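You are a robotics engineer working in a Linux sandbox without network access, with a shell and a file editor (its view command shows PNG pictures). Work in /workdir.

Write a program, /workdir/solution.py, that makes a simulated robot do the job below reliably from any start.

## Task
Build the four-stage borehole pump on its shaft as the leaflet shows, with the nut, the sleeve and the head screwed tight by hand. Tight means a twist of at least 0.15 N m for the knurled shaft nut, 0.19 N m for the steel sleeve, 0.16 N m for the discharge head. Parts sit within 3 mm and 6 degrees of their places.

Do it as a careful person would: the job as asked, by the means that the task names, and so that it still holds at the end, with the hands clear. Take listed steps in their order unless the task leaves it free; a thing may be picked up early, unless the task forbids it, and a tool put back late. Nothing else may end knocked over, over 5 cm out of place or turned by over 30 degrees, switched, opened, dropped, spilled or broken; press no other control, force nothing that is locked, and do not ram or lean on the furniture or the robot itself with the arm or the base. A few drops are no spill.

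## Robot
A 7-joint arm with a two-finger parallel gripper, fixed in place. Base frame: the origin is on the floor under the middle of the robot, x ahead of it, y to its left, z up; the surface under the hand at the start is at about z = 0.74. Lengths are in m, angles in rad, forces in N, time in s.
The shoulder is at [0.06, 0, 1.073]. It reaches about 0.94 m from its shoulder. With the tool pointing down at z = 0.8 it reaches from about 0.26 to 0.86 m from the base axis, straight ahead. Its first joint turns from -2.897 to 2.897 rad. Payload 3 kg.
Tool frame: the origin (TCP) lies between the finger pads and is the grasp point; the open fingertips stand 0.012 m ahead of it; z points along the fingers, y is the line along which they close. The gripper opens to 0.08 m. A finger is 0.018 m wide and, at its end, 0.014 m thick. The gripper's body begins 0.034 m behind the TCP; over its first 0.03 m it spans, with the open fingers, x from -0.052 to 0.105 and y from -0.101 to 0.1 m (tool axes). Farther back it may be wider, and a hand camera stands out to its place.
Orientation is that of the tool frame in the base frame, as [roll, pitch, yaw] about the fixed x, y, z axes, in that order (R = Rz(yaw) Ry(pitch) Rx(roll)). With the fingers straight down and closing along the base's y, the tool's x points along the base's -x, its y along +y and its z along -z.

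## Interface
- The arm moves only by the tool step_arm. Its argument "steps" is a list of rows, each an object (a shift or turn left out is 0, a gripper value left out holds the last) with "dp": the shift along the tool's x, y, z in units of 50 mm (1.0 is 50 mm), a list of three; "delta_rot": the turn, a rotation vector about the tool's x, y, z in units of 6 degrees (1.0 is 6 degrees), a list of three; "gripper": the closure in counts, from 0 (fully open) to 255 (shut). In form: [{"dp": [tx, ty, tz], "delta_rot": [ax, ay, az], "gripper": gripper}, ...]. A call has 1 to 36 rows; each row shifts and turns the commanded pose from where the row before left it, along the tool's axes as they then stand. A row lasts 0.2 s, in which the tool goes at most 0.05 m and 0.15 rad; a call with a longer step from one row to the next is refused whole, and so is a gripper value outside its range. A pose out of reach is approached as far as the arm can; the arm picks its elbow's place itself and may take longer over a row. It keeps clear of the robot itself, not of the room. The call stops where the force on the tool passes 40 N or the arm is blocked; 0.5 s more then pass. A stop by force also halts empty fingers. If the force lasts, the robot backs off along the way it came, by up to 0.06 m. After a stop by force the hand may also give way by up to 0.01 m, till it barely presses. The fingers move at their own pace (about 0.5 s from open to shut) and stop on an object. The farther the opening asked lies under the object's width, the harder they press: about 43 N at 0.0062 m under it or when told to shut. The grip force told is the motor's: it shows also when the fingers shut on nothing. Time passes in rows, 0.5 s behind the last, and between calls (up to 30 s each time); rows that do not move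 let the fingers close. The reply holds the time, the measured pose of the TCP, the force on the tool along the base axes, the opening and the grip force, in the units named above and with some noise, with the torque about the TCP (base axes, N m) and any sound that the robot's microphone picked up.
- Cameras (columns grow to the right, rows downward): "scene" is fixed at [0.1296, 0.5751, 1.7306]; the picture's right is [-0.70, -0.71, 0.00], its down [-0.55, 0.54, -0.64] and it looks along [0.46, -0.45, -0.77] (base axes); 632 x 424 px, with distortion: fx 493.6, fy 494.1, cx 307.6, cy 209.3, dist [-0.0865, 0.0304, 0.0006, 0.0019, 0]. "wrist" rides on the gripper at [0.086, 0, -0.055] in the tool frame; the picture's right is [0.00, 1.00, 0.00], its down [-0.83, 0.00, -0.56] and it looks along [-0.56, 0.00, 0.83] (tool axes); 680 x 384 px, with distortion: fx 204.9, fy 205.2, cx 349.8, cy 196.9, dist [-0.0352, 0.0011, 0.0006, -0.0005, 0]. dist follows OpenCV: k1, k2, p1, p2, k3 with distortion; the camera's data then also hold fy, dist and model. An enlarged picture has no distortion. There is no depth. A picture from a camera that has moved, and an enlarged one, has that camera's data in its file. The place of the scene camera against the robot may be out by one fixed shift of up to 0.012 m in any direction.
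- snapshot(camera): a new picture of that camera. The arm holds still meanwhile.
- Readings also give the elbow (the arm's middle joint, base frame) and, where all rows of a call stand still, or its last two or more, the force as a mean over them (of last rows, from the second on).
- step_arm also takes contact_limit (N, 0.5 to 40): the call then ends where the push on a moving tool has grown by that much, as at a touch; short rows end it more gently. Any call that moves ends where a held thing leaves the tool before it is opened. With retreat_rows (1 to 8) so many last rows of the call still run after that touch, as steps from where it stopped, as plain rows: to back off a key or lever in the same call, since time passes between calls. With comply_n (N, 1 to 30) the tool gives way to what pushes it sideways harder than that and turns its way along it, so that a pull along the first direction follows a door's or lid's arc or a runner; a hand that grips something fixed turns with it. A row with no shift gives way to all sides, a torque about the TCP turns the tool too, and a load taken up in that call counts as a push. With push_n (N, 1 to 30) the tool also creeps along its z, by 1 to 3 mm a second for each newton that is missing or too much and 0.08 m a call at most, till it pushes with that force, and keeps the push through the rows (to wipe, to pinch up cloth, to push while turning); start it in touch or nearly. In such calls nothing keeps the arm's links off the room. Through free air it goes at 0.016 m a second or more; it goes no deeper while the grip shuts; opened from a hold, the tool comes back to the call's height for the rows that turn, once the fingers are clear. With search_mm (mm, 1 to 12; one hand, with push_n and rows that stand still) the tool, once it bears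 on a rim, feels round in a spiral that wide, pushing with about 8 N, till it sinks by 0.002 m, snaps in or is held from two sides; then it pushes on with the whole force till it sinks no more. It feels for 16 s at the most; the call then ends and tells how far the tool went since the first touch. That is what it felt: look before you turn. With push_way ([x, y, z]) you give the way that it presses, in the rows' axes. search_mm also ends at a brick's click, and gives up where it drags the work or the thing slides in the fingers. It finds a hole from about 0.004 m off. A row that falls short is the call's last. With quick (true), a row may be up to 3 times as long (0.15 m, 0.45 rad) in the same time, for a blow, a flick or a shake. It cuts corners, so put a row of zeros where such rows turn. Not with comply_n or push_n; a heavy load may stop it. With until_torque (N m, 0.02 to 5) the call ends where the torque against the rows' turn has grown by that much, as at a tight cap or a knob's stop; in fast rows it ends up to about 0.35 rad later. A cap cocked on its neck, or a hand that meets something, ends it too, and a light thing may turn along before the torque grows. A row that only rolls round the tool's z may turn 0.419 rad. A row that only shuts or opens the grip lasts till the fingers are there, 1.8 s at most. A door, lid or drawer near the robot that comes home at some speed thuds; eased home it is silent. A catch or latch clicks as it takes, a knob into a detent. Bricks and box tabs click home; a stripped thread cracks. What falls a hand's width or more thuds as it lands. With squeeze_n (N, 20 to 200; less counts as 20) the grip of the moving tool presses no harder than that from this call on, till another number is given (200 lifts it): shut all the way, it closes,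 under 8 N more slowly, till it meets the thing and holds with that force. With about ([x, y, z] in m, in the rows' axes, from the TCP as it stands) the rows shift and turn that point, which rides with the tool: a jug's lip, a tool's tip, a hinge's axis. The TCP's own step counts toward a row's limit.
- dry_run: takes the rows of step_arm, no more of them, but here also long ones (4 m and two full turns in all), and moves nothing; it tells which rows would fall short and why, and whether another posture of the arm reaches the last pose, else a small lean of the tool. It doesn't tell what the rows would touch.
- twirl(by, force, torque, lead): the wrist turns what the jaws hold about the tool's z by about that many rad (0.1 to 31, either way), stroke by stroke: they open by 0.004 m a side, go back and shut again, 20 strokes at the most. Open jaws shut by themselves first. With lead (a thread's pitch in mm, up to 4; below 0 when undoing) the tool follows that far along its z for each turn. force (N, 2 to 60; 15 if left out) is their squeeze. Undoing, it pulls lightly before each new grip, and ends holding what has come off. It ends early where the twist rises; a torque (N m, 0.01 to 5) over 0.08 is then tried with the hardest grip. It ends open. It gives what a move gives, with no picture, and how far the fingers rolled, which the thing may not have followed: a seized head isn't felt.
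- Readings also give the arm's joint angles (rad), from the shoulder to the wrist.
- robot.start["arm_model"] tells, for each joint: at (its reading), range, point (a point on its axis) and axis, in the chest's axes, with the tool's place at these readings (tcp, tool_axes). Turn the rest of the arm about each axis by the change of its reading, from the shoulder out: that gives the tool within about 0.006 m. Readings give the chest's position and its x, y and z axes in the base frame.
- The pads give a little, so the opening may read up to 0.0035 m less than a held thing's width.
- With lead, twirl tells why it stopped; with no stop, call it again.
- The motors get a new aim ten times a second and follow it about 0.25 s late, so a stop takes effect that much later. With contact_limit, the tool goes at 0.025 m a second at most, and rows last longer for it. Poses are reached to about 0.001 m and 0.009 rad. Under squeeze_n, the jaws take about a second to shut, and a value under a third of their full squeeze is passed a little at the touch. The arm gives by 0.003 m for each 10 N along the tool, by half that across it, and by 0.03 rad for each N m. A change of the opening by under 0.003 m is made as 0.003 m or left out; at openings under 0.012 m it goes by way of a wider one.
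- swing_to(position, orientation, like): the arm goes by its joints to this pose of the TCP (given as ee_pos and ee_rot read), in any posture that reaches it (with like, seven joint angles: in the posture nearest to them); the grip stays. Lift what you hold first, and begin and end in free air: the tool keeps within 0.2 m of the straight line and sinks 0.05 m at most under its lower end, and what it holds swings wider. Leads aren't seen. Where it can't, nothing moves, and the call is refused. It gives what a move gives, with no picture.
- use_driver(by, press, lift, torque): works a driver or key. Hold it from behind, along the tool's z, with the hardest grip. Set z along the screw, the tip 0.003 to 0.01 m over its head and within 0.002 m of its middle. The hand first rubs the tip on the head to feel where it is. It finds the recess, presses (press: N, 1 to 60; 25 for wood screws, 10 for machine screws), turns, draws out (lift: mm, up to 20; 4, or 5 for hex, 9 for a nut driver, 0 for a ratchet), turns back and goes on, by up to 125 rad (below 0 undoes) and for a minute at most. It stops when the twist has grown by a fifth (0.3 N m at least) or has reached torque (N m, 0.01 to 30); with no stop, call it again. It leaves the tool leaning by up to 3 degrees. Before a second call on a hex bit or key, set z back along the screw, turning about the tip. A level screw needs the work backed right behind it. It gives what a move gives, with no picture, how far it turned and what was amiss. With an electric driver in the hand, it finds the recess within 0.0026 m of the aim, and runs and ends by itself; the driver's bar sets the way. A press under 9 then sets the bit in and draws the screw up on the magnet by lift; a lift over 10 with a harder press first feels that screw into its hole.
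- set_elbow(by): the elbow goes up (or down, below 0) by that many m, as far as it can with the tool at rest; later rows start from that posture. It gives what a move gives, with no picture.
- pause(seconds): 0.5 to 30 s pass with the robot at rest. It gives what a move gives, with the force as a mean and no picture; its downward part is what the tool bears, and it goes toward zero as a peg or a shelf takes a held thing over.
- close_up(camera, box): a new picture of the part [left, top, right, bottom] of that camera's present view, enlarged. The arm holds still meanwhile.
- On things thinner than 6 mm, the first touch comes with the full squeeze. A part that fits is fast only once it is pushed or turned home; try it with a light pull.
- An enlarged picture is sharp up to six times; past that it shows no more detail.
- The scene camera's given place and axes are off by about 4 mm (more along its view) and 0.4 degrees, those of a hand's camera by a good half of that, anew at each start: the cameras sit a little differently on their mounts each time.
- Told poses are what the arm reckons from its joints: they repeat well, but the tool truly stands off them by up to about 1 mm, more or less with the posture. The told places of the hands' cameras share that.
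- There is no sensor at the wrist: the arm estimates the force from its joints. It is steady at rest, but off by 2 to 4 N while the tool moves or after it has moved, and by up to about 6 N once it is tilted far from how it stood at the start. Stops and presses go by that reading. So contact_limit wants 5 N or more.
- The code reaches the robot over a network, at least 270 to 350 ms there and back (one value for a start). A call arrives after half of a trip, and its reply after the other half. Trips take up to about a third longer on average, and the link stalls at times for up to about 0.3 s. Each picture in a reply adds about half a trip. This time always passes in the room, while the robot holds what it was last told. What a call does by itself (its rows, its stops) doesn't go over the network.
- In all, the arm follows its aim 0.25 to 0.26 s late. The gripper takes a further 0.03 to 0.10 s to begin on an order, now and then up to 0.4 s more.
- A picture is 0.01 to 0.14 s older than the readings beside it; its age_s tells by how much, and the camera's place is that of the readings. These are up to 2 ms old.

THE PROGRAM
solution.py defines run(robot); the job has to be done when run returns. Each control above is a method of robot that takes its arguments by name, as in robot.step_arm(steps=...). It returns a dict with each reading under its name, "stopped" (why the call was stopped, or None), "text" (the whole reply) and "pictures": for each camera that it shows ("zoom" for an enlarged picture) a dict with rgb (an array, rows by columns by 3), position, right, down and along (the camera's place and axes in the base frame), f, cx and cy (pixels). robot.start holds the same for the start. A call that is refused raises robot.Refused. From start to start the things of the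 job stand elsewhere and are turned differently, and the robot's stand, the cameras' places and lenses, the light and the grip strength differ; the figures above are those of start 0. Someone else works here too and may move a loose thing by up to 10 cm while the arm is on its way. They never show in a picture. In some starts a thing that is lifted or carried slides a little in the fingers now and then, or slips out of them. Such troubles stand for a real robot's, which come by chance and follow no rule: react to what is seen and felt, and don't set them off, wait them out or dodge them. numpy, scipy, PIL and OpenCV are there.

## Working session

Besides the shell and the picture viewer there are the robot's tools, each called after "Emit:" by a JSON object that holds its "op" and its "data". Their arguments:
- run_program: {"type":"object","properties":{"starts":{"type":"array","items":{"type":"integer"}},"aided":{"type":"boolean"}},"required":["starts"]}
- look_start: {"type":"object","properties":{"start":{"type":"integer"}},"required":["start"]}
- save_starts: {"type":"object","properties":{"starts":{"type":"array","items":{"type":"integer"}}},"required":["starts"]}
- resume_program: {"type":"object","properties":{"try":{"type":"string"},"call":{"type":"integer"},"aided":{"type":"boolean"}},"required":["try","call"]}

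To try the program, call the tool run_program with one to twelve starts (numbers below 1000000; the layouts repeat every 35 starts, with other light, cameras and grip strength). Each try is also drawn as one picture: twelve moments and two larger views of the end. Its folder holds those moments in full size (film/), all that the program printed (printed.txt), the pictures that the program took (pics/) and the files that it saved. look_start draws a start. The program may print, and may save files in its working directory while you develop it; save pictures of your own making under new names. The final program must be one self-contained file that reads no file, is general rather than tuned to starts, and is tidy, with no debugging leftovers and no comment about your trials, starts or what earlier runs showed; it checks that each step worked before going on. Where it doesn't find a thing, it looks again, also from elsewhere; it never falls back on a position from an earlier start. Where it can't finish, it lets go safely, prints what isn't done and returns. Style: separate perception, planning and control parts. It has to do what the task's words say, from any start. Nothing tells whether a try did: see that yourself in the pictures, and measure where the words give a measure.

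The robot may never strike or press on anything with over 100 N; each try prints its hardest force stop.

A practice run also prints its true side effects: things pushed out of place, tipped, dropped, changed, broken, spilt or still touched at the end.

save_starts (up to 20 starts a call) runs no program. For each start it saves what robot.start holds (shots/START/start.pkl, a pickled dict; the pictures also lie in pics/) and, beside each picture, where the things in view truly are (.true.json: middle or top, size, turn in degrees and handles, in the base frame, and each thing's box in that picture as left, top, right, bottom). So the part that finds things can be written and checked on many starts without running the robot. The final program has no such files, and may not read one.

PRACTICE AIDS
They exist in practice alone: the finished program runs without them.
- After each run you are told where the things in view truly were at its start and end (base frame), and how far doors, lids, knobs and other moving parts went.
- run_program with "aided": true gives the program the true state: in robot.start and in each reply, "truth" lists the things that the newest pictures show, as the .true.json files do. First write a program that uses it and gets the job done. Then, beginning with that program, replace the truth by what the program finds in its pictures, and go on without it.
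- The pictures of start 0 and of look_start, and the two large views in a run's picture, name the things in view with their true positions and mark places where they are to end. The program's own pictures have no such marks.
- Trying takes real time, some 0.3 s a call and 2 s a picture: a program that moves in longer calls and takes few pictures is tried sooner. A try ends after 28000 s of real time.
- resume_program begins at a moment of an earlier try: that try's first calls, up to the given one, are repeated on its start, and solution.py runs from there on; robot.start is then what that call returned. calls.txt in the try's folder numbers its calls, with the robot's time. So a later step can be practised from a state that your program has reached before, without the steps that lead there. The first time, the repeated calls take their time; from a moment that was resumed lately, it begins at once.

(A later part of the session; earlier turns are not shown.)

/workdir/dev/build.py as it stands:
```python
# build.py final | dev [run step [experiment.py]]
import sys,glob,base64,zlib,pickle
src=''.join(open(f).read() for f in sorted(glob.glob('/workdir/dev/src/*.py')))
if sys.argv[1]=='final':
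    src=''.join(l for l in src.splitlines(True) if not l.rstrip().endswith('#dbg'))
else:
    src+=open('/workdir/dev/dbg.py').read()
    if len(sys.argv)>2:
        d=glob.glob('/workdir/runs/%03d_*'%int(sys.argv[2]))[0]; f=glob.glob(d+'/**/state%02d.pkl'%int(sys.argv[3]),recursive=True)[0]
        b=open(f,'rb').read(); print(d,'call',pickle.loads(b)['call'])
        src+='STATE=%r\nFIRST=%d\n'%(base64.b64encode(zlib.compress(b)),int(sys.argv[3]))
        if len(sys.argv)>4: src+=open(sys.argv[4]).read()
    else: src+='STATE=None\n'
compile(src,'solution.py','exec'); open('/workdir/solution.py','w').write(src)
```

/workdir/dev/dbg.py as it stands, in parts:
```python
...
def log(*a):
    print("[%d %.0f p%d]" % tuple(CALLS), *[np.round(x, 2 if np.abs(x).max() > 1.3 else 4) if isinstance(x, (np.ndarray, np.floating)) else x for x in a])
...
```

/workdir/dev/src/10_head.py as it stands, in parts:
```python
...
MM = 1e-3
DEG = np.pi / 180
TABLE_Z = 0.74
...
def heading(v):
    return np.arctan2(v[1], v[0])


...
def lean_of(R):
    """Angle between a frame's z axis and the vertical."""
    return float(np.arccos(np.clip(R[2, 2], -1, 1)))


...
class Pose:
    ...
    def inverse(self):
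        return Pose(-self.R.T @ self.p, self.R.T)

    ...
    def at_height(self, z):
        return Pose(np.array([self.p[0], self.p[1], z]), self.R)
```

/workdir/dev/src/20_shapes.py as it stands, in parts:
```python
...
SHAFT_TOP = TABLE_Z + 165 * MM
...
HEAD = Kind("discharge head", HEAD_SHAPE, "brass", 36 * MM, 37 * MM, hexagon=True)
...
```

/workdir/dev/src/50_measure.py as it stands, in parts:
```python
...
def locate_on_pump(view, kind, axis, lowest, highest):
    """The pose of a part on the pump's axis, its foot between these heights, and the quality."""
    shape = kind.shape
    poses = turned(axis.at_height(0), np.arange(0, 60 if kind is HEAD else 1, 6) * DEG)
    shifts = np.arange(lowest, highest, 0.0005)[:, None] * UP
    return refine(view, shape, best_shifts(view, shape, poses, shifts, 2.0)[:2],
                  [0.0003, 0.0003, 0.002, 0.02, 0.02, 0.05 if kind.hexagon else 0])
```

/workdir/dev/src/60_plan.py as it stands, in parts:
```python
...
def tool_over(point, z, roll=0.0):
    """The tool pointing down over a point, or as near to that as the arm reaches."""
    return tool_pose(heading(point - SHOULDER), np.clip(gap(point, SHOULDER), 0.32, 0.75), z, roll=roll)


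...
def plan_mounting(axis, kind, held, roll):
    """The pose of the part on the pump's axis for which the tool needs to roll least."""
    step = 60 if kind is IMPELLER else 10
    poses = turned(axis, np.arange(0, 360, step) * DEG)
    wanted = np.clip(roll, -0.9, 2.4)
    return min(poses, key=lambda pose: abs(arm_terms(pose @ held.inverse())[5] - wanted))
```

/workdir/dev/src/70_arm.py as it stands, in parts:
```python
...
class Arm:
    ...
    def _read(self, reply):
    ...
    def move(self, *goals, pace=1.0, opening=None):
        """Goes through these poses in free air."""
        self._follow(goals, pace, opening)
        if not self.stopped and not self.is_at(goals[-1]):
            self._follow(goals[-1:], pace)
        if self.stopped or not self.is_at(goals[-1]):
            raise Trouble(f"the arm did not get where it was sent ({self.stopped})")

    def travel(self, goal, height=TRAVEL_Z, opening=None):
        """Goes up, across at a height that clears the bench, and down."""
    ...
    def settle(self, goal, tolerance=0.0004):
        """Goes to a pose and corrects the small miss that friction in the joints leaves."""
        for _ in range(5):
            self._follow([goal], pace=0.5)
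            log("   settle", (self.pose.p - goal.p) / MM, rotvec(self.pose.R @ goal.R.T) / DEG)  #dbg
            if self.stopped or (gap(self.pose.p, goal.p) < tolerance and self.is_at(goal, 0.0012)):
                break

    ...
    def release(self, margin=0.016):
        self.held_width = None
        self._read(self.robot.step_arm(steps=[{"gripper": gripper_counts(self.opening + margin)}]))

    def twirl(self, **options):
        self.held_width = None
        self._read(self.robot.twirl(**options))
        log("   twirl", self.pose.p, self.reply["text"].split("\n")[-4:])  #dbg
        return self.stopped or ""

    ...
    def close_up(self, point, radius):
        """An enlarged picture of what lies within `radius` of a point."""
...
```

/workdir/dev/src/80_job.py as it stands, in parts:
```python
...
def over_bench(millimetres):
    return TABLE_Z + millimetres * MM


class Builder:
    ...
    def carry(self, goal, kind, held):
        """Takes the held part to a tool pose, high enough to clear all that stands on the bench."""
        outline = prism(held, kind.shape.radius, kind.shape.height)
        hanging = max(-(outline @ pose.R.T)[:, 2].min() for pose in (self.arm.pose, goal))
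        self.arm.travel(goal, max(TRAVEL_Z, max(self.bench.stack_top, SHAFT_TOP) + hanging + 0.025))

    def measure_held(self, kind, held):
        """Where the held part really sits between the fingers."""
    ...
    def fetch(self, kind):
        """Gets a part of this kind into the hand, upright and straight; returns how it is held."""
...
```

Emit:
{"op": "run_program", "data": {"starts": [0]}}

```text
start 0: the program ran to its end; ended at 1885 s after 701 calls; force stops 0; side effects: none; picture: runs/014_start0/film.png
truly, at the start (base frame, m): stage impeller middle [0.402, 0.199, 0.751], turned 1.0 degrees; diffuser bowl middle [0.645, -0.311, 0.751], turned 102.0 degrees; stage impeller middle [0.703, 0.239, 0.751], turned -90.0 degrees; diffuser bowl middle [0.811, -0.159, 0.751], turned -10.0 degrees; stage impeller middle [0.553, -0.101, 0.751], turned -120.0 degrees; diffuser bowl middle [0.815, -0.275, 0.751], turned 4.0 degrees; stage impeller middle [0.788, 0.467, 0.751], turned 145.0 degrees; diffuser bowl middle [0.685, -0.169, 0.751], turned 63.0 degrees; shaft bush middle [0.543, 0.178, 0.746], turned 46.0 degrees; valve seat middle [0.501, 0.114, 0.758], turned 88.0 degrees; check valve middle [0.774, 0.327, 0.752], turned 113.0 degrees; knurled shaft nut middle [0.735, 0.165, 0.746], turned -165.0 degrees; steel sleeve middle [0.54, -0.221, 0.768], turned 14.0 degrees; discharge head middle [0.733, -0.046, 0.759], turned 142.0 degrees
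truly, at the end (base frame, m): steel sleeve middle [0.655, 0.1, 0.856], turned 180.0 degrees; discharge head middle [0.655, 0.099, 0.938], turned -127.0 degrees
 did not get where it was sent (None)
Traceback (most recent call last):
  File "solution.py", line 1462, in run
    else: _run(Counted(robot))
          ~~~~^^^^^^^^^^^^^^^^
  File "solution.py", line 1424, in run
    Builder(robot).build()
    ~~~~~~~~~~~~~~~~~~~~^^
  File "solution.py", line 1419, in build
    self.complete(step)
    ~~~~~~~~~~~~~^^^^^^
  File "solution.py", line 1412, in complete
    raise Trouble("too many tries")
<run_path>.Trouble: too many tries

END [701, 1885.0, 223]
```

```bash
cd /workdir && grep -v "settle\|   feel" runs/014_start0/printed.txt | cut -c1-260 | head -230
```

```text
[5 5 p4] stand [0.6526 0.0988 0.74  ] -0.0005 0.9318759946007643
[17 25 p12] calib [0.6536 0.1    0.74  ] -0.0008 [ 0.0006  0.002  -0.0014  0.0018  0.0014  0.0008] 0.9171431073196379
[17 25 p12] hex 0.9405
[30 53 p18] survey [('valve', 0.769, 0.326), ('impeller', 0.782, 0.464), ('impeller', 0.398, 0.196), ('sleeve', 0.537, -0.22), ('seat', 0.501, 0.118), ('impeller', 0.546, -0.1), ('bush', 0.542, 0.18), ('head', 0.73, -0.048), ('bowl', 0.814, -0.276), ('bowl', 0
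[30 53 p18] STEP 0 stage impeller
[32 57 p19]   look stage impeller [0.7017 0.239  0.74  ] [2.06 4.84] 0.93
[32 57 p19]   grasp [0.3565 0.6847 0.764  0.     0.     0.711 ] True 0.032
[35 63 p20]   hover [ 0.1534 -0.1283] 0.94
[37 69 p20]    grip 0.0151 27.7
[41 75 p21]   in hand [-1.96  0.69  2.63] [-0.01  1.87  0.22] 0.9
[46 83 p21]    ! stopped in row 3: the force on the tool changed by as much as was asked; the commanded pose now lies on the row's line, as far along as the tool got None [0.6536 0.0983 0.905 ] [ 1.2  2.2 -2.2] 0.0151
[46 83 p21]   foot at 138.45
[49 86 p22]   on pump [0.1817 0.3333 0.4493] 0.881352825613705 0.78
[49 86 p22] STEP 1 diffuser bowl
[52 91 p23]   look diffuser bowl [ 0.6839 -0.1688  0.74  ] [-1.64  1.21] 0.86
[52 91 p23]   grasp [-0.26  0.65  0.76  0.    0.    1.31] True 0.068
[55 96 p24]   hover [ 0.1681 -0.2068] 0.84
[57 102 p24]    grip 0.0494 26.0
[61 109 p25]   in hand [-0.3723  0.6635  1.0745] [-0.135  -0.6587 -0.    ] 0.89
[73 126 p25]   foot at 111.92
[76 129 p26]   on pump [ 0.12 -0.12 -5.36] 0.6806447990177563 0.58
[76 129 p26] STEP 2 stage impeller
[79 133 p27]   look stage impeller [ 0.5516 -0.0998  0.74  ] [5.94 0.27] 0.92
[79 133 p27]   grasp [-0.2   0.5   0.76  0.    0.    1.79] True 0.032
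[82 139 p28]   hover [ 0.0102 -0.6411] 0.92
[84 144 p28]    grip 0.0151 28.4
[88 151 p29]   in hand [-2.65  0.38  2.26] [ 0.01 -1.38  0.13] 0.9
[94 160 p29]    ! stopped in row 3: the force on the tool changed by as much as was asked; the commanded pose now lies on the row's line, as far along as the tool got None [0.6546 0.0988 0.906 ] [-1.1  3.5  1.1] 0.0151
[94 160 p29]   foot at 139.69
[97 163 p30]   on pump [-0.01 -0.2  -6.43] 0.3134348852587953 0.47
[97 163 p30] STEP 3 diffuser bowl
[100 169 p31]   look diffuser bowl [ 0.8089 -0.1583  0.74  ] [-0.7033 -0.297 ] 0.86
[100 169 p31]   grasp [-0.2084  0.7655  0.762   0.      0.      0.4702] True 0.068
[103 174 p32]   hover [ 0.1194 -0.7166] 0.85
[105 180 p32]    grip 0.0491 26.0
[109 187 p33]   in hand [-0.39  0.75  1.82] [-0.0256 -0.474   0.0009] 0.89
[117 199 p33]   foot at 112.07
[120 202 p34]   on pump [ 0.1331 -0.7294 -0.7782] 0.6892910799129349 0.75
[120 202 p34] STEP 4 stage impeller
[123 207 p35]   look stage impeller [0.4003 0.1991 0.74  ] [2.67 3.09] 0.92
[123 207 p35]   grasp [0.5295 0.3943 0.764  0.     0.     0.0269] True 0.032
[126 213 p36]   hover [-0.0812 -0.3124] 0.95
[128 218 p36]    grip 0.0151 28.5
[132 225 p37]   in hand [ 1.37  0.53 -0.89] [-0.0058  0.2979 -0.136 ] 0.89
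[141 238 p37]   foot at 113.28
[144 242 p38]   on pump [-0.13 -0.04 -4.77] 0.7991602422034725 0.57
[144 242 p38] STEP 5 diffuser bowl
[147 247 p39]   look diffuser bowl [ 0.8131 -0.2743  0.74  ] [-0.54  1.74] 0.85
[147 247 p39]   grasp [-0.3493  0.8015  0.762  -0.0173 -0.0985 -0.1743] False 0.068
[150 252 p40]   hover [-0.1193 -0.4335] 0.86
[152 257 p40]    grip 0.0489 29.0
[152 257 p40]   set down [-0.3044  0.72    0.762  -0.0173 -0.0985 -0.1737]
[160 272 p41]   look diffuser bowl [ 0.7473 -0.2212  0.74  ] [ 0.05 -5.03] 0.83
[160 272 p41]   grasp [-0.3114  0.722   0.762   0.      0.     -0.1654] True 0.068
[162 275 p42]   hover [-0.282  -0.1987] 0.88
[164 281 p42]    grip 0.0491 25.6
[168 288 p43]   in hand [-1.0156  0.0984 -0.1984] [-0.0841 -0.2627 -0.    ] 0.9
[176 301 p43]   foot at 114.09
[179 304 p44]   on pump [ 0.21  0.32 -3.82] 0.8225864046087072 0.54
[179 304 p44] STEP 6 stage impeller
[182 309 p45]   look stage impeller [0.7868 0.4672 0.74  ] [5.1  3.14] 0.93
[182 309 p45]   grasp [ 0.5713  0.864   0.7665 -0.059  -0.4965 -0.1184] False 0.032
[185 314 p46]   hover [ 0.4698 -0.4107] 0.94
[187 320 p46]    grip 0.0151 28.2
[187 320 p46]   set down [ 0.6381  0.72    0.7665 -0.0669 -0.4955 -0.1342]
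[196 336 p47]   look stage impeller [0.6389 0.4306 0.74  ] [0.25 1.33] 0.91
[196 336 p47]   grasp [0.6395 0.7214 0.764  0.     0.     0.3902] True 0.032
[199 342 p48]   hover [ 0.2158 -0.2682] 0.94
[201 348 p48]    grip 0.0151 25.3
[205 355 p49]   in hand [-2.82  0.82  2.47] [ 0.   -1.52  0.14] 0.88
[213 367 p49]   foot at 120.16
[216 370 p50]   on pump [ 0.29  0.19 -3.69] 0.964788495115265 0.54
[216 370 p50] STEP 7 diffuser bowl
[219 376 p51]   look diffuser bowl [ 0.6433 -0.3103  0.74  ] [-0.26  1.74] 0.87
[219 376 p51]   grasp [-0.4889  0.6607  0.762   0.      0.      0.2271] True 0.068
[222 382 p52]   hover [-0.0341 -0.1737] 0.86
[224 388 p52]    grip 0.0491 26.1
[228 396 p53]   in hand [-0.9412  0.3122  0.3276] [-0.06   -0.6215  0.0021] 0.92
[237 408 p53]   foot at 118.86
[240 411 p54]   on pump [ 0.09 -0.05 -5.86] 0.13538496913894857 0.46
[240 411 p54] STEP 8 shaft bush
[243 416 p55]   look shaft bush [0.5419 0.1785 0.74  ] [ 0.2186 -1.049 ] 1.0
[243 416 p55]   grasp [0.3548 0.5139 0.755  0.     0.     1.216 ] True 0.035
[246 421 p56]   hover [ 0.3159 -0.3728] 1.0
[248 427 p56]    grip 0.0162 25.6
[252 433 p57]   in hand [-0.0341  0.6881 -0.4965] [-0.0298 -1.0258 -0.    ] 0.97
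[256 439 p57]   foot at 141.9
[259 442 p58]   on pump [-0.19  0.06 -4.88] 0.16664329656123505 0.43
[259 442 p58] STEP 9 shaft nut
[262 446 p59]   look shaft nut [0.7333 0.1644 0.74  ] [ 0.53 -1.42] 0.99
[262 446 p59]   grasp [ 0.2395  0.6931  0.755   0.      0.     -0.2395] True 0.039999999999999994
[265 453 p60]   hover [-0.6201  0.0266] 1.0
[267 458 p60]    grip 0.0208 27.9
[271 464 p61]   in hand [-0.7053 -0.0341  0.5633] [-0.0056  0.3718  0.    ] 0.9
[279 475 p61]    ! stopped in row 3: the force on the tool changed by as much as was asked; the commanded pose now lies on the row's line, as far along as the tool got None [0.6527 0.0997 0.9144] [-2.1  0.   1.3] 0.0208
[279 475 p61]   foot at 158.84
[282 538 p61]    twirl [0.6545 0.0996 0.9122] ['chest position: [0.0, -0.0003, 1.0731]', 'chest axes: [[1.0, 0.0, 0.0], [0.0, 1.0, 0.0], [0.0, 0.0, 1.0]]', 'fingers rolled: 17.628', 'strokes: 7']
[283 607 p61]    twirl [0.6548 0.0997 0.909 ] ['chest position: [0.0, -0.0003, 1.0731]', 'chest axes: [[1.0, 0.0, 0.0], [0.0, 1.0, 0.0], [0.0, 0.0, 1.0]]', 'fingers rolled: 18.85', 'strokes: 7']
[284 656 p61]    ! the twist at the wrist rose to the torque asked for None [0.6541 0.099  0.9087] [-1.8  0.2  0.3] 0.0329
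[284 656 p61]    twirl [0.6541 0.099  0.9087] ['chest axes: [[1.0, 0.0, 0.0], [0.0, 1.0, 0.0], [0.0, 0.0, 1.0]]', 'fingers rolled: 8.919', 'strokes: 5', 'stopped: the twist at the wrist rose to the torque asked for']
[286 658 p62]   on pump [-0.05  0.02 -6.35] 0.035075240492389255 0.37
[286 658 p62] STEP 10 valve seat
[289 662 p63]   look valve seat [0.4994 0.1138 0.74  ] [-1.88 -3.99] 1.0
[289 662 p63]   grasp [ 0.25  0.45  0.78  0.    0.   -1.3 ] True 0.068
[292 667 p64]   hover [-0.1354 -0.2014] 1.0
[294 673 p64]    grip 0.0491 26.0
[295 676 p64]    ! stopped in row 8: the held thing left the tool; the commanded pose is now the measured one thud [0.499  0.1137 1.    ] [-1.9  0.7 -1.8] 0.0297
valve seat: the part slipped out of the fingers
[301 687 p67] survey [('sleeve', 0.537, -0.22), ('head', 0.731, -0.043), ('valve', 0.769, 0.328), ('seat', 0.539, 0.12)]
[303 691 p68]   look valve seat [0.5363 0.1229 0.74  ] [-2.64  2.55] 1.0
[303 691 p68]   grasp [0.2525 0.4919 0.776  0.     0.     0.0093] True 0.068
[305 694 p69]   hover [-0.1143 -0.3317] 1.0
[307 700 p69]    grip 0.0491 25.9
[311 706 p70]   in hand [-0.5678  0.5012  0.6109] [-0.1749 -0.1829 -0.0061] 0.97
[323 722 p70]   foot at 141.09
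[326 725 p71]   on pump [-0.2152 -0.1048 -0.7917] 0.2149848715553528 1.0
[326 725 p71] STEP 11 check valve
[329 730 p72]   look check valve [0.7731 0.3271 0.74  ] [ 4.14 -1.02] 0.93
[329 730 p72]   grasp [ 0.4301  0.7846  0.765   0.      0.     -0.1683] True 0.032
[332 734 p73]   hover [-0.0015 -0.2224] 0.94
[334 740 p73]    grip 0.0124 26.4
[338 746 p74]   in hand [-0.11  0.13  1.39] [-0.0122  0.8946  0.    ] 0.92
[346 757 p74]   foot at 172.61
[349 760 p75]   on pump [-0.02  0.42 -2.47] 0.46338053055068174 0.57
[349 760 p75] STEP 12 steel sleeve
[352 765 p76]   look steel sleeve [ 0.4696 -0.237   0.768 ] [ 1.31 -2.1 ] 0.63
[352 765 p76]   grasp [-0.5004  0.4857  0.77    0.      0.      0.7384] True 0.074
[355 771 p77]   hover [ 0.4728 -0.4164] 0.79
[357 777 p77]    grip 0.0559 42.8
[358 779 p77]    ! stopped in row 8: the held thing left the tool; the commanded pose is now the measured one thud [ 0.4861 -0.2325  0.9071] [-2.6  0.7 -2.1] 0.0
steel sleeve: the part slipped out of the fingers
[367 796 p81] survey [('sleeve', 0.487, -0.192), ('head', 0.728, -0.045)]
[369 800 p82]   look steel sleeve [ 0.4179 -0.2063  0.768 ] [0.0676 0.4964] 0.77
[369 800 p82]   grasp [-0.4951  0.4255  0.77    0.      0.      0.7428] True 0.074
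[372 805 p83]   hover [ 0.601  -0.4719] 0.77
[374 811 p83]    grip 0.0559 43.0
[376 814 p84]   in hand [ 0.3   0.44 -4.75] [-0.   -2.03  0.  ] 0.92
[376 814 p84]   set down [-0.46  0.46  0.86 -1.61  0.01  1.57]
[385 835 p85]   look steel sleeve [ 0.4614 -0.2065  0.74  ] [-10.47  -1.35] 0.84
[385 835 p85]   grasp [-0.48  0.45  0.88  0.    0.    1.58] True 0.074
[387 837 p86]   hover [0.0324 0.1497] 0.78
[389 843 p86]    grip 0.0551 43.3
[393 850 p87]   in hand [-0.0882 -0.2504  0.0508] [ 0.2113 -0.1779 -0.    ] 0.88
[401 866 p87]    ! stopped in row 11: the force on the tool changed by as much as was asked; the commanded pose now lies on the row's line, as far along as the tool got None [0.6543 0.1003 0.9257] [-1.1  0.2 -2. ] 0.0551
[401 866 p87]   foot at 49.65
[405 943 p87]    ! the twist at the wrist rose to the torque asked for None [0.6543 0.0994 0.9212] [-0.9  0.7  1.2] 0.0705
[405 943 p87]    twirl [0.6543 0.0994 0.9212] ['chest axes: [[1.0, 0.0, 0.0], [0.0, 1.0, 0.0], [0.0, 0.0, 1.0]]', 'fingers rolled: 18.815', 'strokes: 8', 'stopped: the twist at the wrist rose to the torque asked for']
[407 945 p88]   on pump [ 0.02  0.2  -4.2 ] 0.27435776806579915 0.62
[407 945 p88] STEP 13 discharge head
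[410 949 p89]   look discharge head [ 0.732  -0.0451  0.74  ] [ 3.95 -0.01] 0.97
[410 949 p89]   grasp [-0.0671  0.6735  0.776   0.      0.     -1.1284] True 0.05499999999999999
[413 955 p90]   hover [-0.4095 -0.2239] 0.98
[415 960 p90]    grip 0.0421 26.1
[419 967 p91]   in hand [-0.262  -0.851  -0.1085] [ 0.0646  0.3692 -0.0896] 0.92
[423 973 p91]   foot at 179.01
[429 1045 p91]    twirl [0.6543 0.0989 0.9517] ['chest position: [0.0, -0.0003, 1.0731]', 'chest axes: [[1.0, 0.0, 0.0], [0.0, 1.0, 0.0], [0.0, 0.0, 1.0]]', 'fingers rolled: 16.755', 'strokes: 6']
[430 1111 p91]    twirl [0.654  0.0987 0.9517] ['chest position: [0.0, -0.0003, 1.0731]', 'chest axes: [[1.0, 0.0, 0.0], [0.0, 1.0, 0.0], [0.0, 0.0, 1.0]]', 'fingers rolled: 15.533', 'strokes: 6']
[431 1177 p91]    twirl [0.6542 0.1004 0.9514] ['chest position: [0.0, -0.0003, 1.0731]', 'chest axes: [[1.0, 0.0, 0.0], [0.0, 1.0, 0.0], [0.0, 0.0, 1.0]]', 'fingers rolled: 15.708', 'strokes: 6']
[432 1242 p91]    twirl [0.6543 0.0996 0.9516] ['chest position: [0.0, -0.0003, 1.0731]', 'chest axes: [[1.0, 0.0, 0.0], [0.0, 1.0, 0.0], [0.0, 0.0, 1.0]]', 'fingers rolled: 15.708', 'strokes: 6']
[433 1308 p91]    twirl [0.6538 0.0992 0.9517] ['chest position: [0.0, -0.0003, 1.0731]', 'chest axes: [[1.0, 0.0, 0.0], [0.0, 1.0, 0.0], [0.0, 0.0, 1.0]]', 'fingers rolled: 15.708', 'strokes: 6']
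[434 1374 p91]    twirl [0.6542 0.0988 0.9517] ['chest position: [0.0, -0.0003, 1.0731]', 'chest axes: [[1.0, 0.0, 0.0], [0.0, 1.0, 0.0], [0.0, 0.0, 1.0]]', 'fingers rolled: 15.708', 'strokes: 6']
discharge head: the discharge head did not come tight
[447 1398 p97] survey []
[459 1422 p103] survey []
[471 1444 p109] survey []
[483 1467 p115] survey []
[495 1491 p121] survey []
[507 1512 p127] survey []
[519 1536 p133] survey []
discharge head: no discharge head was found
[531 1559 p139] survey [('nut', 0.66, 0.333)]
[533 1564 p140]   look shaft nut [0.6471 0.3415 0.74  ] [-12.59   8.81] 0.03
[533 1564 p140]   look discharge head [0.6439 0.3272 0.74  ] [-15.78  -5.46] 0.02
[533 1564 p140]   look check valve [0.6473 0.3351 0.74  ] [-12.38   2.48] 0.03
[546 1588 p147] survey []
[558 1611 p153] survey []
[570 1634 p159] survey []
[582 1656 p165] survey []
[594 1679 p171] survey []
[606 1702 p177] survey []
discharge head: no discharge head was found
[618 1723 p183] survey []
[630 1746 p189] survey []
[642 1769 p195] survey [('nut', 0.66, 0.333)]
[644 1774 p196]   look shaft nut [0.6439 0.3251 0.74  ] [-15.75  -7.56] 0.03
[644 1774 p196]   look discharge head [0.6439 0.3278 0.74  ] [-15.79  -4.86] 0.03
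[644 1774 p196]   look check valve [0.6454 0.3283 0.74  ] [-14.25  -4.34] 0.03
[657 1798 p203] survey []
[669 1821 p209] survey []
discharge head: the arm did not get where it was sent (None)
[685 1852 p216] survey []
[697 1876 p222] survey []
discharge head: the arm did not get where it was sent (None)
Traceback (most recent call last):
  File "solution.py", line 1462, in run
    else: _run(Counted(robot))
          ~~~~^^^^^^^^^^^^^^^^
  File "solution.py", line 1424, in run
    Builder(robot).build()
    ~~~~~~~~~~~~~~~~~~~~^^
  File "solution.py", line 1419, in build
    self.complete(step)
    ~~~~~~~~~~~~~^^^^^^
  File "solution.py", line 1412, in complete
    raise Trouble("too many tries")
<run_path>.Trouble: too many tries

END [701, 1885.0, 223]                                                                                                                                                                                                                                              
```

View /workdir/runs/014_start0/film.png

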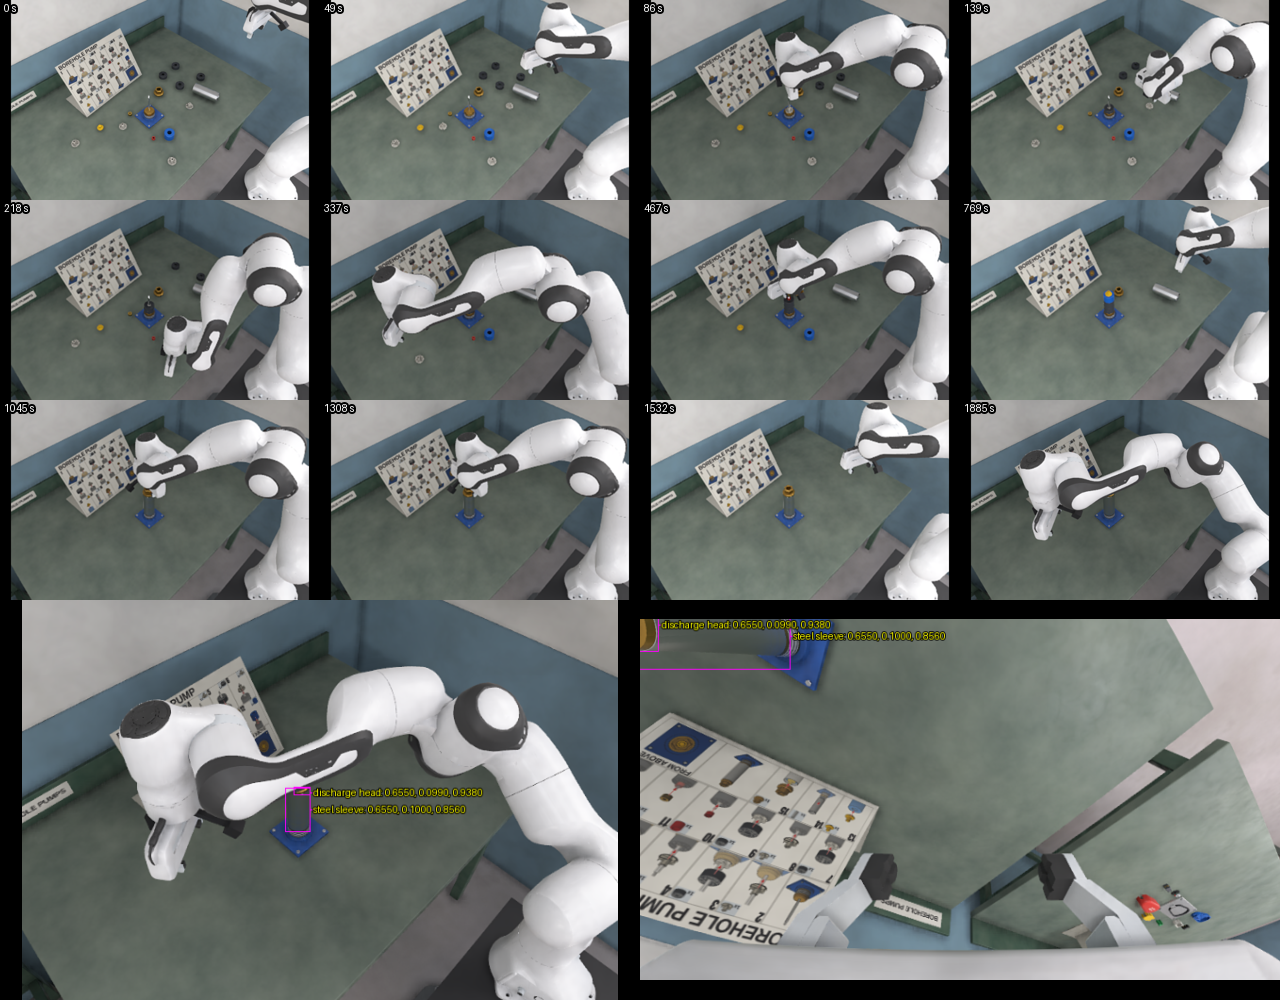

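```bash
cd /workdir && awk '/STEP 12/,/did not come tight/' runs/014_start0/printed.txt | grep -n "settle\|feel\|foot" | cut -c1-200 | tail -32; sed -n '418,436p' runs/014_start0/calls.txt | cut -c1-250; ls runs/014_start0/pics | tail -n +170 | head -20; ls runs/014_start0 runs/014_start0/film
```

```text
5:[356 775 p77]    feel [0.2041 0.3456 0.5   ] [-1.5  0.2  0.4]
13:[373 809 p83]    feel [ 0.1869  0.6427 -0.1   ] [-2.8  0.6  0. ]
17:[380 826 p84]    feel [ 0.2  -0.53  1.98] [-1.  -0.7  6.1]
21:[388 841 p86]    feel [ 0.2155  0.5404 -0.1   ] [-0.6  0.2 -0.7]
24:[394 853 p87]    settle [ 0.2386 -0.4329 -0.4504] [-0.1273  0.0866 -0.0667]
25:[395 854 p87]    settle [-0.3614  0.6671  0.7496] [-0.1056 -0.0259 -0.0663]
26:[396 855 p87]    settle [ 0.6386 -0.5329 -0.1504] [ 0.2538 -0.3758 -0.0084]
27:[397 856 p87]    settle [-0.2614  0.4671 -0.6504] [-0.1165  0.0303 -0.0092]
28:[398 857 p87]    settle [-0.0614 -0.2329 -0.1504] [-0.1165  0.0303 -0.0092]
29:[399 859 p87]    feel [ 0.3386 -0.0329  0.0496] [-0.4  0.4 -2.8]
30:[400 860 p87]    settle [ 0.2386  0.0671 -0.0504] [-0.1277  0.086   0.4489]
32:[401 866 p87]    feel [ 0.54 -0.03  5.15] [-1.1  0.2 -2. ]
33:[401 866 p87]   foot at 49.65
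34:[403 869 p87]    settle [ 0.022  -0.6572  0.0504] [-0.0064  0.0333 -0.    ]
35:[404 870 p87]    settle [ 0.022  -0.5572  0.0504] [-0.0064  0.0333 -0.    ]
43:[414 959 p90]    feel [ 0.0048 -0.0313 -1.    ] [-0.4  1.2  1. ]
46:[420 969 p91]    settle [ 0.1929 -0.197  -0.49  ] [-0.0694  0.1625  0.3252]
47:[421 971 p91]    feel [-0.0071  0.303  -0.09  ] [ 1.3  0.  -2.4]
48:[422 972 p91]    settle [0.0929 0.203  0.31  ] [-0.0441 -0.0052 -0.1324]
49:[423 973 p91]    feel [-0.31  0.    1.51] [-2.1  0.9  3.5]
50:[423 973 p91]   foot at 179.01
51:[425 976 p91]    settle [ 0.422   0.0428 -1.21  ] [ 0.3041  0.0492 -0.001 ]
52:[426 977 p91]    settle [ 0.022  -0.8572  0.19  ] [-0.1961  0.0848 -0.1152]
53:[427 978 p91]    settle [-0.378   0.9428  0.09  ] [-0.107   0.0128 -0.1152]
54:[428 979 p91]    settle [ 0.322   0.0428 -1.11  ] [-0.107   0.0128 -0.1152]
418 966.8 s step_arm
419 967.2 s close_up
420 969.3 s step_arm
421 970.8 s step_arm
422 971.9 s step_arm
423 973.4 s step_arm
424 975.1 s step_arm
425 976.1 s step_arm
426 977.2 s step_arm
427 978.3 s step_arm
428 979.4 s step_arm
429 1044.9 s twirl
430 1110.9 s twirl
431 1176.7 s twirl
432 1242.4 s twirl
433 1308.0 s twirl
434 1373.6 s twirl
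435 1375.3 s step_arm
436 1379.2 s step_arm
421_zoom.png
426_zoom.json
426_zoom.png
435_zoom.json
435_zoom.png
437_zoom.json
437_zoom.png
443_zoom.json
443_zoom.png
459_zoom.json
459_zoom.png
462_zoom.json
462_zoom.png
465_zoom.json
465_zoom.png
471_zoom.json
471_zoom.png
495_wrist.json
495_wrist.png
497_wrist.json
runs/014_start0:
calls.txt
film
film.png
pics
printed.txt
solution.py
state00.pkl
state01.pkl
state02.pkl
state03.pkl
state04.pkl
state05.pkl
state06.pkl
state07.pkl
state08.pkl
state09.pkl
state10.pkl
state11.pkl
state12.pkl
state13.pkl

runs/014_start0/film:
00_0s.png
01_49s.png
02_86s.png
03_139s.png
04_218s.png
05_337s.png
06_467s.png
07_769s.png
08_1045s.png
09_1308s.png
10_1532s.png
11_1885s.png
```

```bash
cd /workdir && cat dev/lib.py | head -60; cat dev/mont.py
```

```text
import sys,glob,json,os,pickle
sys.path.insert(0,'/workdir/dev')
for _f in sorted(glob.glob('/workdir/dev/src/*.py')): exec(compile(open(_f).read(),_f,'exec'))
from cam import load
def log(*a): pass
np.set_printoptions(precision=4,suppress=True,linewidth=160)
def rundir(run): return glob.glob(f'/workdir/runs/{run:03d}_*')[0]
def pic(run,n): return load(glob.glob(f'{rundir(run)}/pics/{n:03d}_*.png')[0])
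def overlay(v,items,sc=1.0):
    im=cv2.resize(v.rgb,None,fx=sc,fy=sc,interpolation=cv2.INTER_CUBIC)
    for shape,pose in items:
        X,T=edges_in_view(v,shape,pose)
        for p in (v.project(pose.apply(X))+.5)*sc-.5: cv2.circle(im,(int(p[0]*16),int(p[1]*16)),12,(0,255,0),-1,cv2.LINE_AA,4)
    return im
def tile(ims,cols,out='/tmp/a.png',sc=1):
    if sc!=1: ims=[cv2.resize(i,None,fx=sc,fy=sc,interpolation=cv2.INTER_AREA) for i in ims]
    h=max(i.shape[0] for i in ims); w=max(i.shape[1] for i in ims); M=np.zeros((-(-len(ims)//cols)*h,cols*w,3),np.uint8)
    for k,i in enumerate(ims): M[k//cols*h:k//cols*h+i.shape[0],k%cols*w:k%cols*w+i.shape[1]]=i
    cv2.imwrite(out,M[...,::-1])
def peaks(views,pose,rs,zs,sides=0,k=10,shape=None,centres=[(0,0)],turn=0):
    from scipy.ndimage import maximum_filter
    M=np.zeros((len(zs),len(rs)))
    a=(np.arange(72)+.5)/72*2*np.pi; nm=(np.floor(a*sides/(2*np.pi))+.5)*2*np.pi/sides if sides else a
    U=np.c_[np.cos(a+turn),np.sin(a+turn),0*a]/np.cos(a-nm)[:,None]; T=np.c_[-np.sin(nm+turn),np.cos(nm+turn),0*a]@pose.R.T
    for c in centres:
      X=pose.apply((rs[None,:,None,None]*U+zs[:,None,None,None]*UP+[*c,0])*MM)
      for v in views: M+=np.sqrt(v.contrast(v.project(X),v.normals(X,T),.7)).mean(-1)/len(views)/len(centres)
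    I=np.argwhere(M==maximum_filter(M,5)); I=sorted(I,key=lambda i:-M[tuple(i)])[:k]
    return [(round(float(rs[j]),1),round(float(zs[i]),1),round(float(M[i,j]),2)) for i,j in I]
KN={'stage impeller':'impeller','diffuser bowl':'bowl','shaft bush':'bush','valve seat':'seat','check valve':'valve','knurled shaft nut':'nut','steel sleeve':'sleeve','discharge head':'head'}
def truth(s):
    T={}
    for c in('scene','wrist'):
        d=json.load(open(f'/workdir/shots/{s}/pics/000_{c}.true.json'))
        for t in d['things']: T[(t['name'],tuple(t['centre']))]=t
    return list(T.values())
def start(s): return pickle.load(open(f'/workdir/shots/{s}/start.pkl','rb'))
KK=dict(impeller=IMPELLER,bowl=BOWL,bush=BUSH,seat=SEAT,valve=VALVE,nut=NUT,sleeve=SLEEVE,head=HEAD)
COL=dict(bench=(40,70,40),grey=(120,120,120),red=(255,0,0),blue=(0,0,255),brass=(180,120,0),yellow=(255,255,0),dark=(120,0,120),pale=(255,255,255),steel=(0,200,200))
def show(p):
    im=np.zeros(p.in_view.shape+(3,),np.uint8); im[p.masks['open']]=60
    for k,c in COL.items(): im[p.masks[k]]=c
    return im
def start_views(s):
    st=start(s); tool=Pose(np.array(st['ee_pos']),Rotation.from_euler('xyz',st['ee_rot']).as_matrix())
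    return View(st['pictures']['scene']),View(st['pictures']['wrist'],screen=hand_screen(tool,.08))
import sys,cv2,numpy as np
out=sys.argv[1]; cols=int(sys.argv[2]); sc=float(sys.argv[3]); fs=sys.argv[4:]
ims=[cv2.imread(f) for f in fs]
ims=[cv2.resize(i,None,fx=sc,fy=sc,interpolation=cv2.INTER_AREA if sc<1 else cv2.INTER_CUBIC) for i in ims]
h=max(i.shape[0] for i in ims); w=max(i.shape[1] for i in ims)
rows=-(-len(ims)//cols); M=np.zeros((rows*h,cols*w,3),np.uint8)
for k,(i,f) in enumerate(zip(ims,fs)):
    y,x=k//cols*h,k%cols*w; M[y:y+i.shape[0],x:x+i.shape[1]]=i
    cv2.putText(M,f.split('/')[-1][:-4],(x+3,y+12),0,.4,(0,255,255),1)
cv2.imwrite(out,M)
```

```bash
cd /workdir/runs/014_start0/pics && python3 /workdir/dev/mont.py /tmp/a.png 2 1 459_zoom.png 465_zoom.png 471_zoom.png 443_zoom.png
```

```text
(no output)
```

View /tmp/a.png

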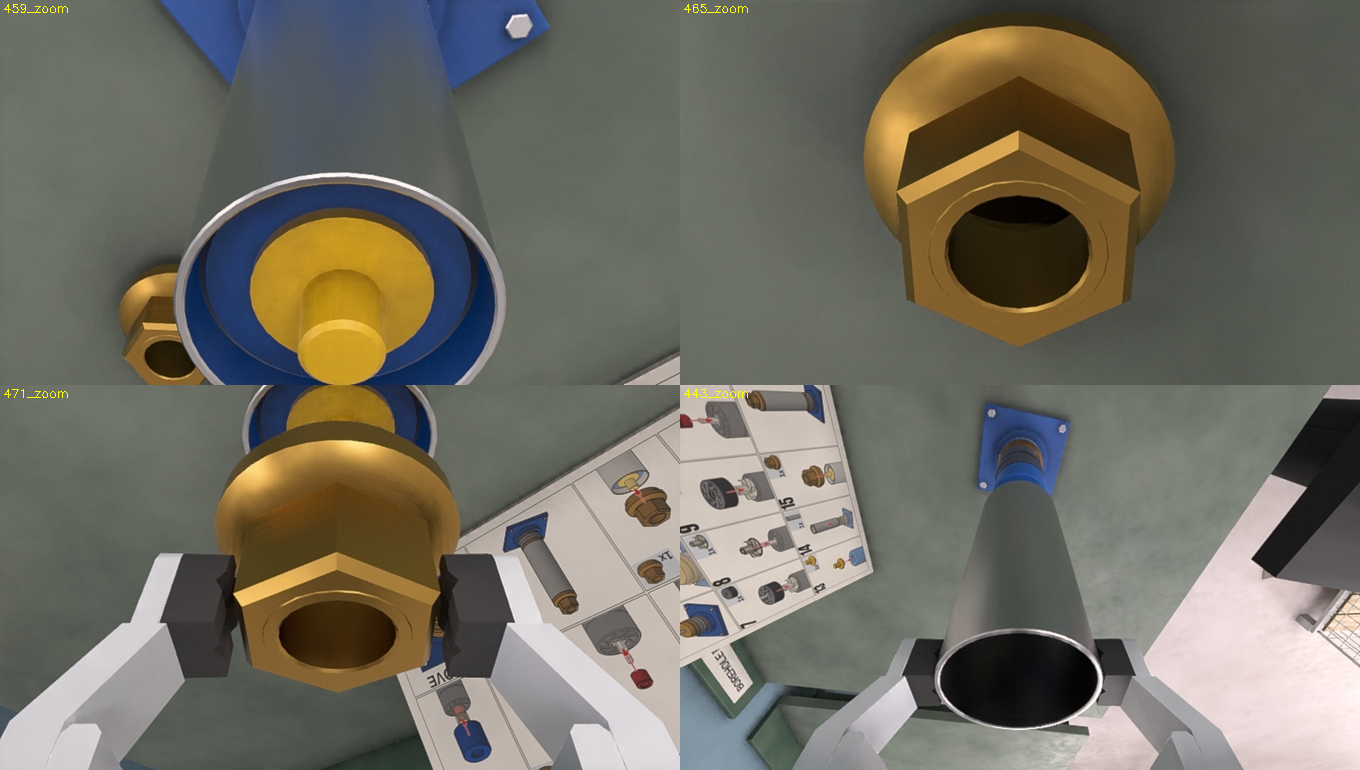

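```bash
cd /workdir && mkdir -p dev/exp && cat > dev/exp/head1.py <<'E'
def side(b, z, n=2):
    a=b.arm
    for roll in (0,1.57)[:n]:
        t=tool_over(b.axis.p,1.02,roll); a.travel(t,1.02,opening=.08)
        t=Pose(t.p+t.R[:,0]*0.02,t.R); a.move(t); a.move(t.at_height(.985))
        v=a.close_up(b.axis.at_height(z).p,.04)
        pose,q=locate_on_pump(v,HEAD,b.axis,over_bench(170),over_bench(195)); log("side",(pose.p-b.axis.at_height(TABLE_Z).p)/MM,lean_of(pose.R)/DEG,heading(pose.R[:,0])/DEG,q)
def experiment(b):
    kind=HEAD; a=b.arm; R=a.robot
    held=b.fetch(kind)
    above=max(b.bench.stack_top,SHAFT_TOP)+.012
    axis=plan_mounting(b.axis.at_height(above),kind,held,3)
    b.carry(axis@held.inverse(),kind,held); held=b.measure_held(kind,held)
    tool=axis@held.inverse(); drop=tool.p[2]-above
    a.settle(tool.at_height(over_bench(189)+drop))
    foot=lambda:(a.pose.p[2]-drop-TABLE_Z)/MM
    for k in range(16):
        a._read(R.step_arm(steps=[{"dp":[0,0,.02]},{},{},{}])); log("down",foot(),a.force,a.reply["torque"])
        if a.force[2]>7: break
    a.close_up(b.axis.at_height(.93).p,.04)
    for k in range(4):
        a._read(R.step_arm(steps=[{"delta_rot":[0,0,1]}]*9+[{}]*2,until_torque=.3,push_n=5)); log("turn",foot(),a.roll,a.force,a.reply["torque"])
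        if a.stopped: break
    a._read(R.step_arm(steps=[{"dp":[0,0,-.02]}]*4+[{}]*3,contact_limit=10)); log("pull",foot(),a.force)
    a._read(R.step_arm(steps=[{"dp":[0,0,.02]}]*4+[{}]*3,contact_limit=10)); log("back",foot(),a.force)
    a.release(); p=a.pose
    side(b,.925)
    a.travel(tool_over(b.axis.p,.955,1.0),1.0); a.settle(tool_over(b.axis.p,.955,1.0))
    for k in range(3):
        a.twirl(by=6,force=30,torque=.3,lead=1.5); log(a.reply["torque"],a.force)
        if a.stopped: break
    side(b,.925)
E
python3 dev/build.py dev 14 13 dev/exp/head1.py
```

```text
/workdir/runs/014_start0 call 407
```

Emit:
{"op": "resume_program", "data": {"try": "014_start0", "call": 407}}

```text
start 0: the program ran to its end; ended at 1147 s after 69 calls; force stops 0; side effects: none; picture: runs/015_start0/film.png
truly, at the start (base frame, m): stage impeller middle [0.402, 0.199, 0.751], turned 1.0 degrees; diffuser bowl middle [0.645, -0.311, 0.751], turned 102.0 degrees; stage impeller middle [0.703, 0.239, 0.751], turned -90.0 degrees; diffuser bowl middle [0.811, -0.159, 0.751], turned -10.0 degrees; stage impeller middle [0.553, -0.101, 0.751], turned -120.0 degrees; diffuser bowl middle [0.815, -0.275, 0.751], turned 4.0 degrees; stage impeller middle [0.788, 0.467, 0.751], turned 145.0 degrees; diffuser bowl middle [0.685, -0.169, 0.751], turned 63.0 degrees; shaft bush middle [0.543, 0.178, 0.746], turned 46.0 degrees; valve seat middle [0.501, 0.114, 0.758], turned 88.0 degrees; check valve middle [0.774, 0.327, 0.752], turned 113.0 degrees; knurled shaft nut middle [0.735, 0.165, 0.746], turned -165.0 degrees; steel sleeve middle [0.54, -0.221, 0.768], turned 14.0 degrees; discharge head middle [0.733, -0.046, 0.759], turned 142.0 degrees
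truly, at the end (base frame, m): steel sleeve middle [0.655, 0.1, 0.856], turned 180.0 degrees; discharge head middle [0.655, 0.101, 0.938], turned -171.0 degrees; leaflet middle [0.99, 0.138, 0.873], turned -85.0 degrees
es: 3']
[465 1098 p7] [0.04, -0.07, -0.06] [-1.6 -0.4  0.3]
[466 1129 p7]    twirl [0.6545 0.1002 0.9518] ['chest position: [0.0, -0.0003, 1.0731]', 'chest axes: [[1.0, 0.0, 0.0], [0.0, 1.0, 0.0], [0.0, 0.0, 1.0]]', 'fingers rolled: 6.004', 'strokes: 3']
[466 1129 p7] [-0.1, -0.03, 0.02] [-0.2  0.9  1.1]
[471 1137 p8] side [ -0.19   0.06 172.39] 0.4036684777097244 -0.8252 0.3283467076339828
[476 1146 p9] side [  0.22   0.13 171.69] 0.5408681754551877 5.6 0.3404285124110058
END [476, 1145.9, 9]
```

```bash
cd /workdir; sed 's/\[.chest position.*1.0\]\]., //' runs/015_start0/printed.txt | cut -c1-200 | grep -v settle; cd runs/015_start0/pics; ls | grep png; python3 /workdir/dev/mont.py /tmp/a.png 2 1 $(ls *_zoom.png | tail -5 | head -4)
```

```text
[411 950 p2]   look discharge head [ 0.732  -0.0454  0.74  ] [ 3.95 -0.28] 0.97
[411 950 p2]   grasp [-0.0675  0.6735  0.776   0.      0.     -1.1279] True 0.05499999999999999
[414 955 p3]   hover [-0.2385  0.0412] 0.98
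[415 959 p3]    feel [ 0.8336 -0.7236  0.1   ] [-1.1  1.8 -0.2]
[416 961 p3]    grip 0.0421 26.2
[420 972 p4]   in hand [-0.7683 -0.425   0.2199] [0.0995 0.3183 0.1966] 0.97
[425 980 p4] down 187.58 [-2.3  1.7 -0.8] [-0.19, -0.32, 0.11]
[426 981 p4] down 186.78 [-2.5  1.5 -1.4] [-0.17, -0.32, 0.14]
[427 983 p4] down 185.28 [-2.   1.5 -0.7] [-0.21, -0.26, 0.15]
[428 985 p4] down 184.58 [-1.8  2.1 -0.4] [-0.28, -0.25, 0.2]
[429 986 p4] down 183.78 [-1.9  2.1 -0.5] [-0.29, -0.26, 0.19]
[430 988 p4] down 182.38 [-2.2  2.  -0.8] [-0.27, -0.31, 0.22]
[431 990 p4] down 181.08 [-2.3  2.2 -0.7] [-0.3, -0.38, 0.24]
[432 991 p4] down 180.38 [-2.3  2.1 -0.6] [-0.29, -0.35, 0.21]
[433 993 p4] down 179.78 [-2.2  2.  -0.4] [-0.3, -0.33, 0.21]
[434 995 p4] down 179.68 [-2.2  2.2  1.6] [-0.35, -0.3, 0.2]
[435 996 p4] down 179.58 [-2.3  2.5  4.5] [-0.43, -0.29, 0.2]
[436 998 p4] down 179.58 [-2.8  2.4  6.3] [-0.47, -0.25, 0.2]
[437 1000 p4] down 179.58 [-3.5  2.4  8.3] [-0.52, -0.22, 0.18]
[439 1004 p5] turn 178.88 1.53 [0.5 0.3 2.6] [-0.02, 0.24, 0.17]
[440 1007 p5] turn 177.88 0.5799 [0.7 1.2 0.8] [0.03, 0.02, 0.16]
[441 1010 p5] turn 177.38 -0.3569 [-1.7  1.1  1.5] [-0.15, -0.29, 0.16]
[442 1014 p5] turn 176.88 -1.2977 [ 2.   1.1 -1.7] [-0.12, 0.06, 0.06]
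[443 1016 p5] pull 178.48 [-0.4  1.2 -1.9]
[444 1018 p5] back 174.38 [-1.6  3.6 -1.2]
[450 1028 p6] side [ -0.08  -0.17 171.73] 0.5405860741090853 5.38 0.33582382545938627
[455 1036 p7] side [  0.24  -0.2  171.59] 0.7978948071812161 -0.3644 0.3530371086422259
[464 1069 p7]    twirl [0.6541 0.0991 0.9539] 'fingers rolled: 6.004', 'strokes: 3']
[464 1069 p7] [-0.16, 0.04, 0.19] [0.6 0.9 1.5]
[465 1098 p7]    twirl [0.6553 0.0994 0.9524] 'fingers rolled: 6.004', 'strokes: 3']
[465 1098 p7] [0.04, -0.07, -0.06] [-1.6 -0.4  0.3]
[466 1129 p7]    twirl [0.6545 0.1002 0.9518] 'fingers rolled: 6.004', 'strokes: 3']
[466 1129 p7] [-0.1, -0.03, 0.02] [-0.2  0.9  1.1]
[471 1137 p8] side [ -0.19   0.06 172.39] 0.4036684777097244 -0.8252 0.3283467076339828
[476 1146 p9] side [  0.22   0.13 171.69] 0.5408681754551877 5.6 0.3404285124110058
END [476, 1145.9, 9]                                                                                                                                                                                    
460_zoom.png
461_wrist.png
464_zoom.png
467_zoom.png
473_zoom.png
492_zoom.png
504_zoom.png
509_zoom.png
527_zoom.png
532_zoom.png
```

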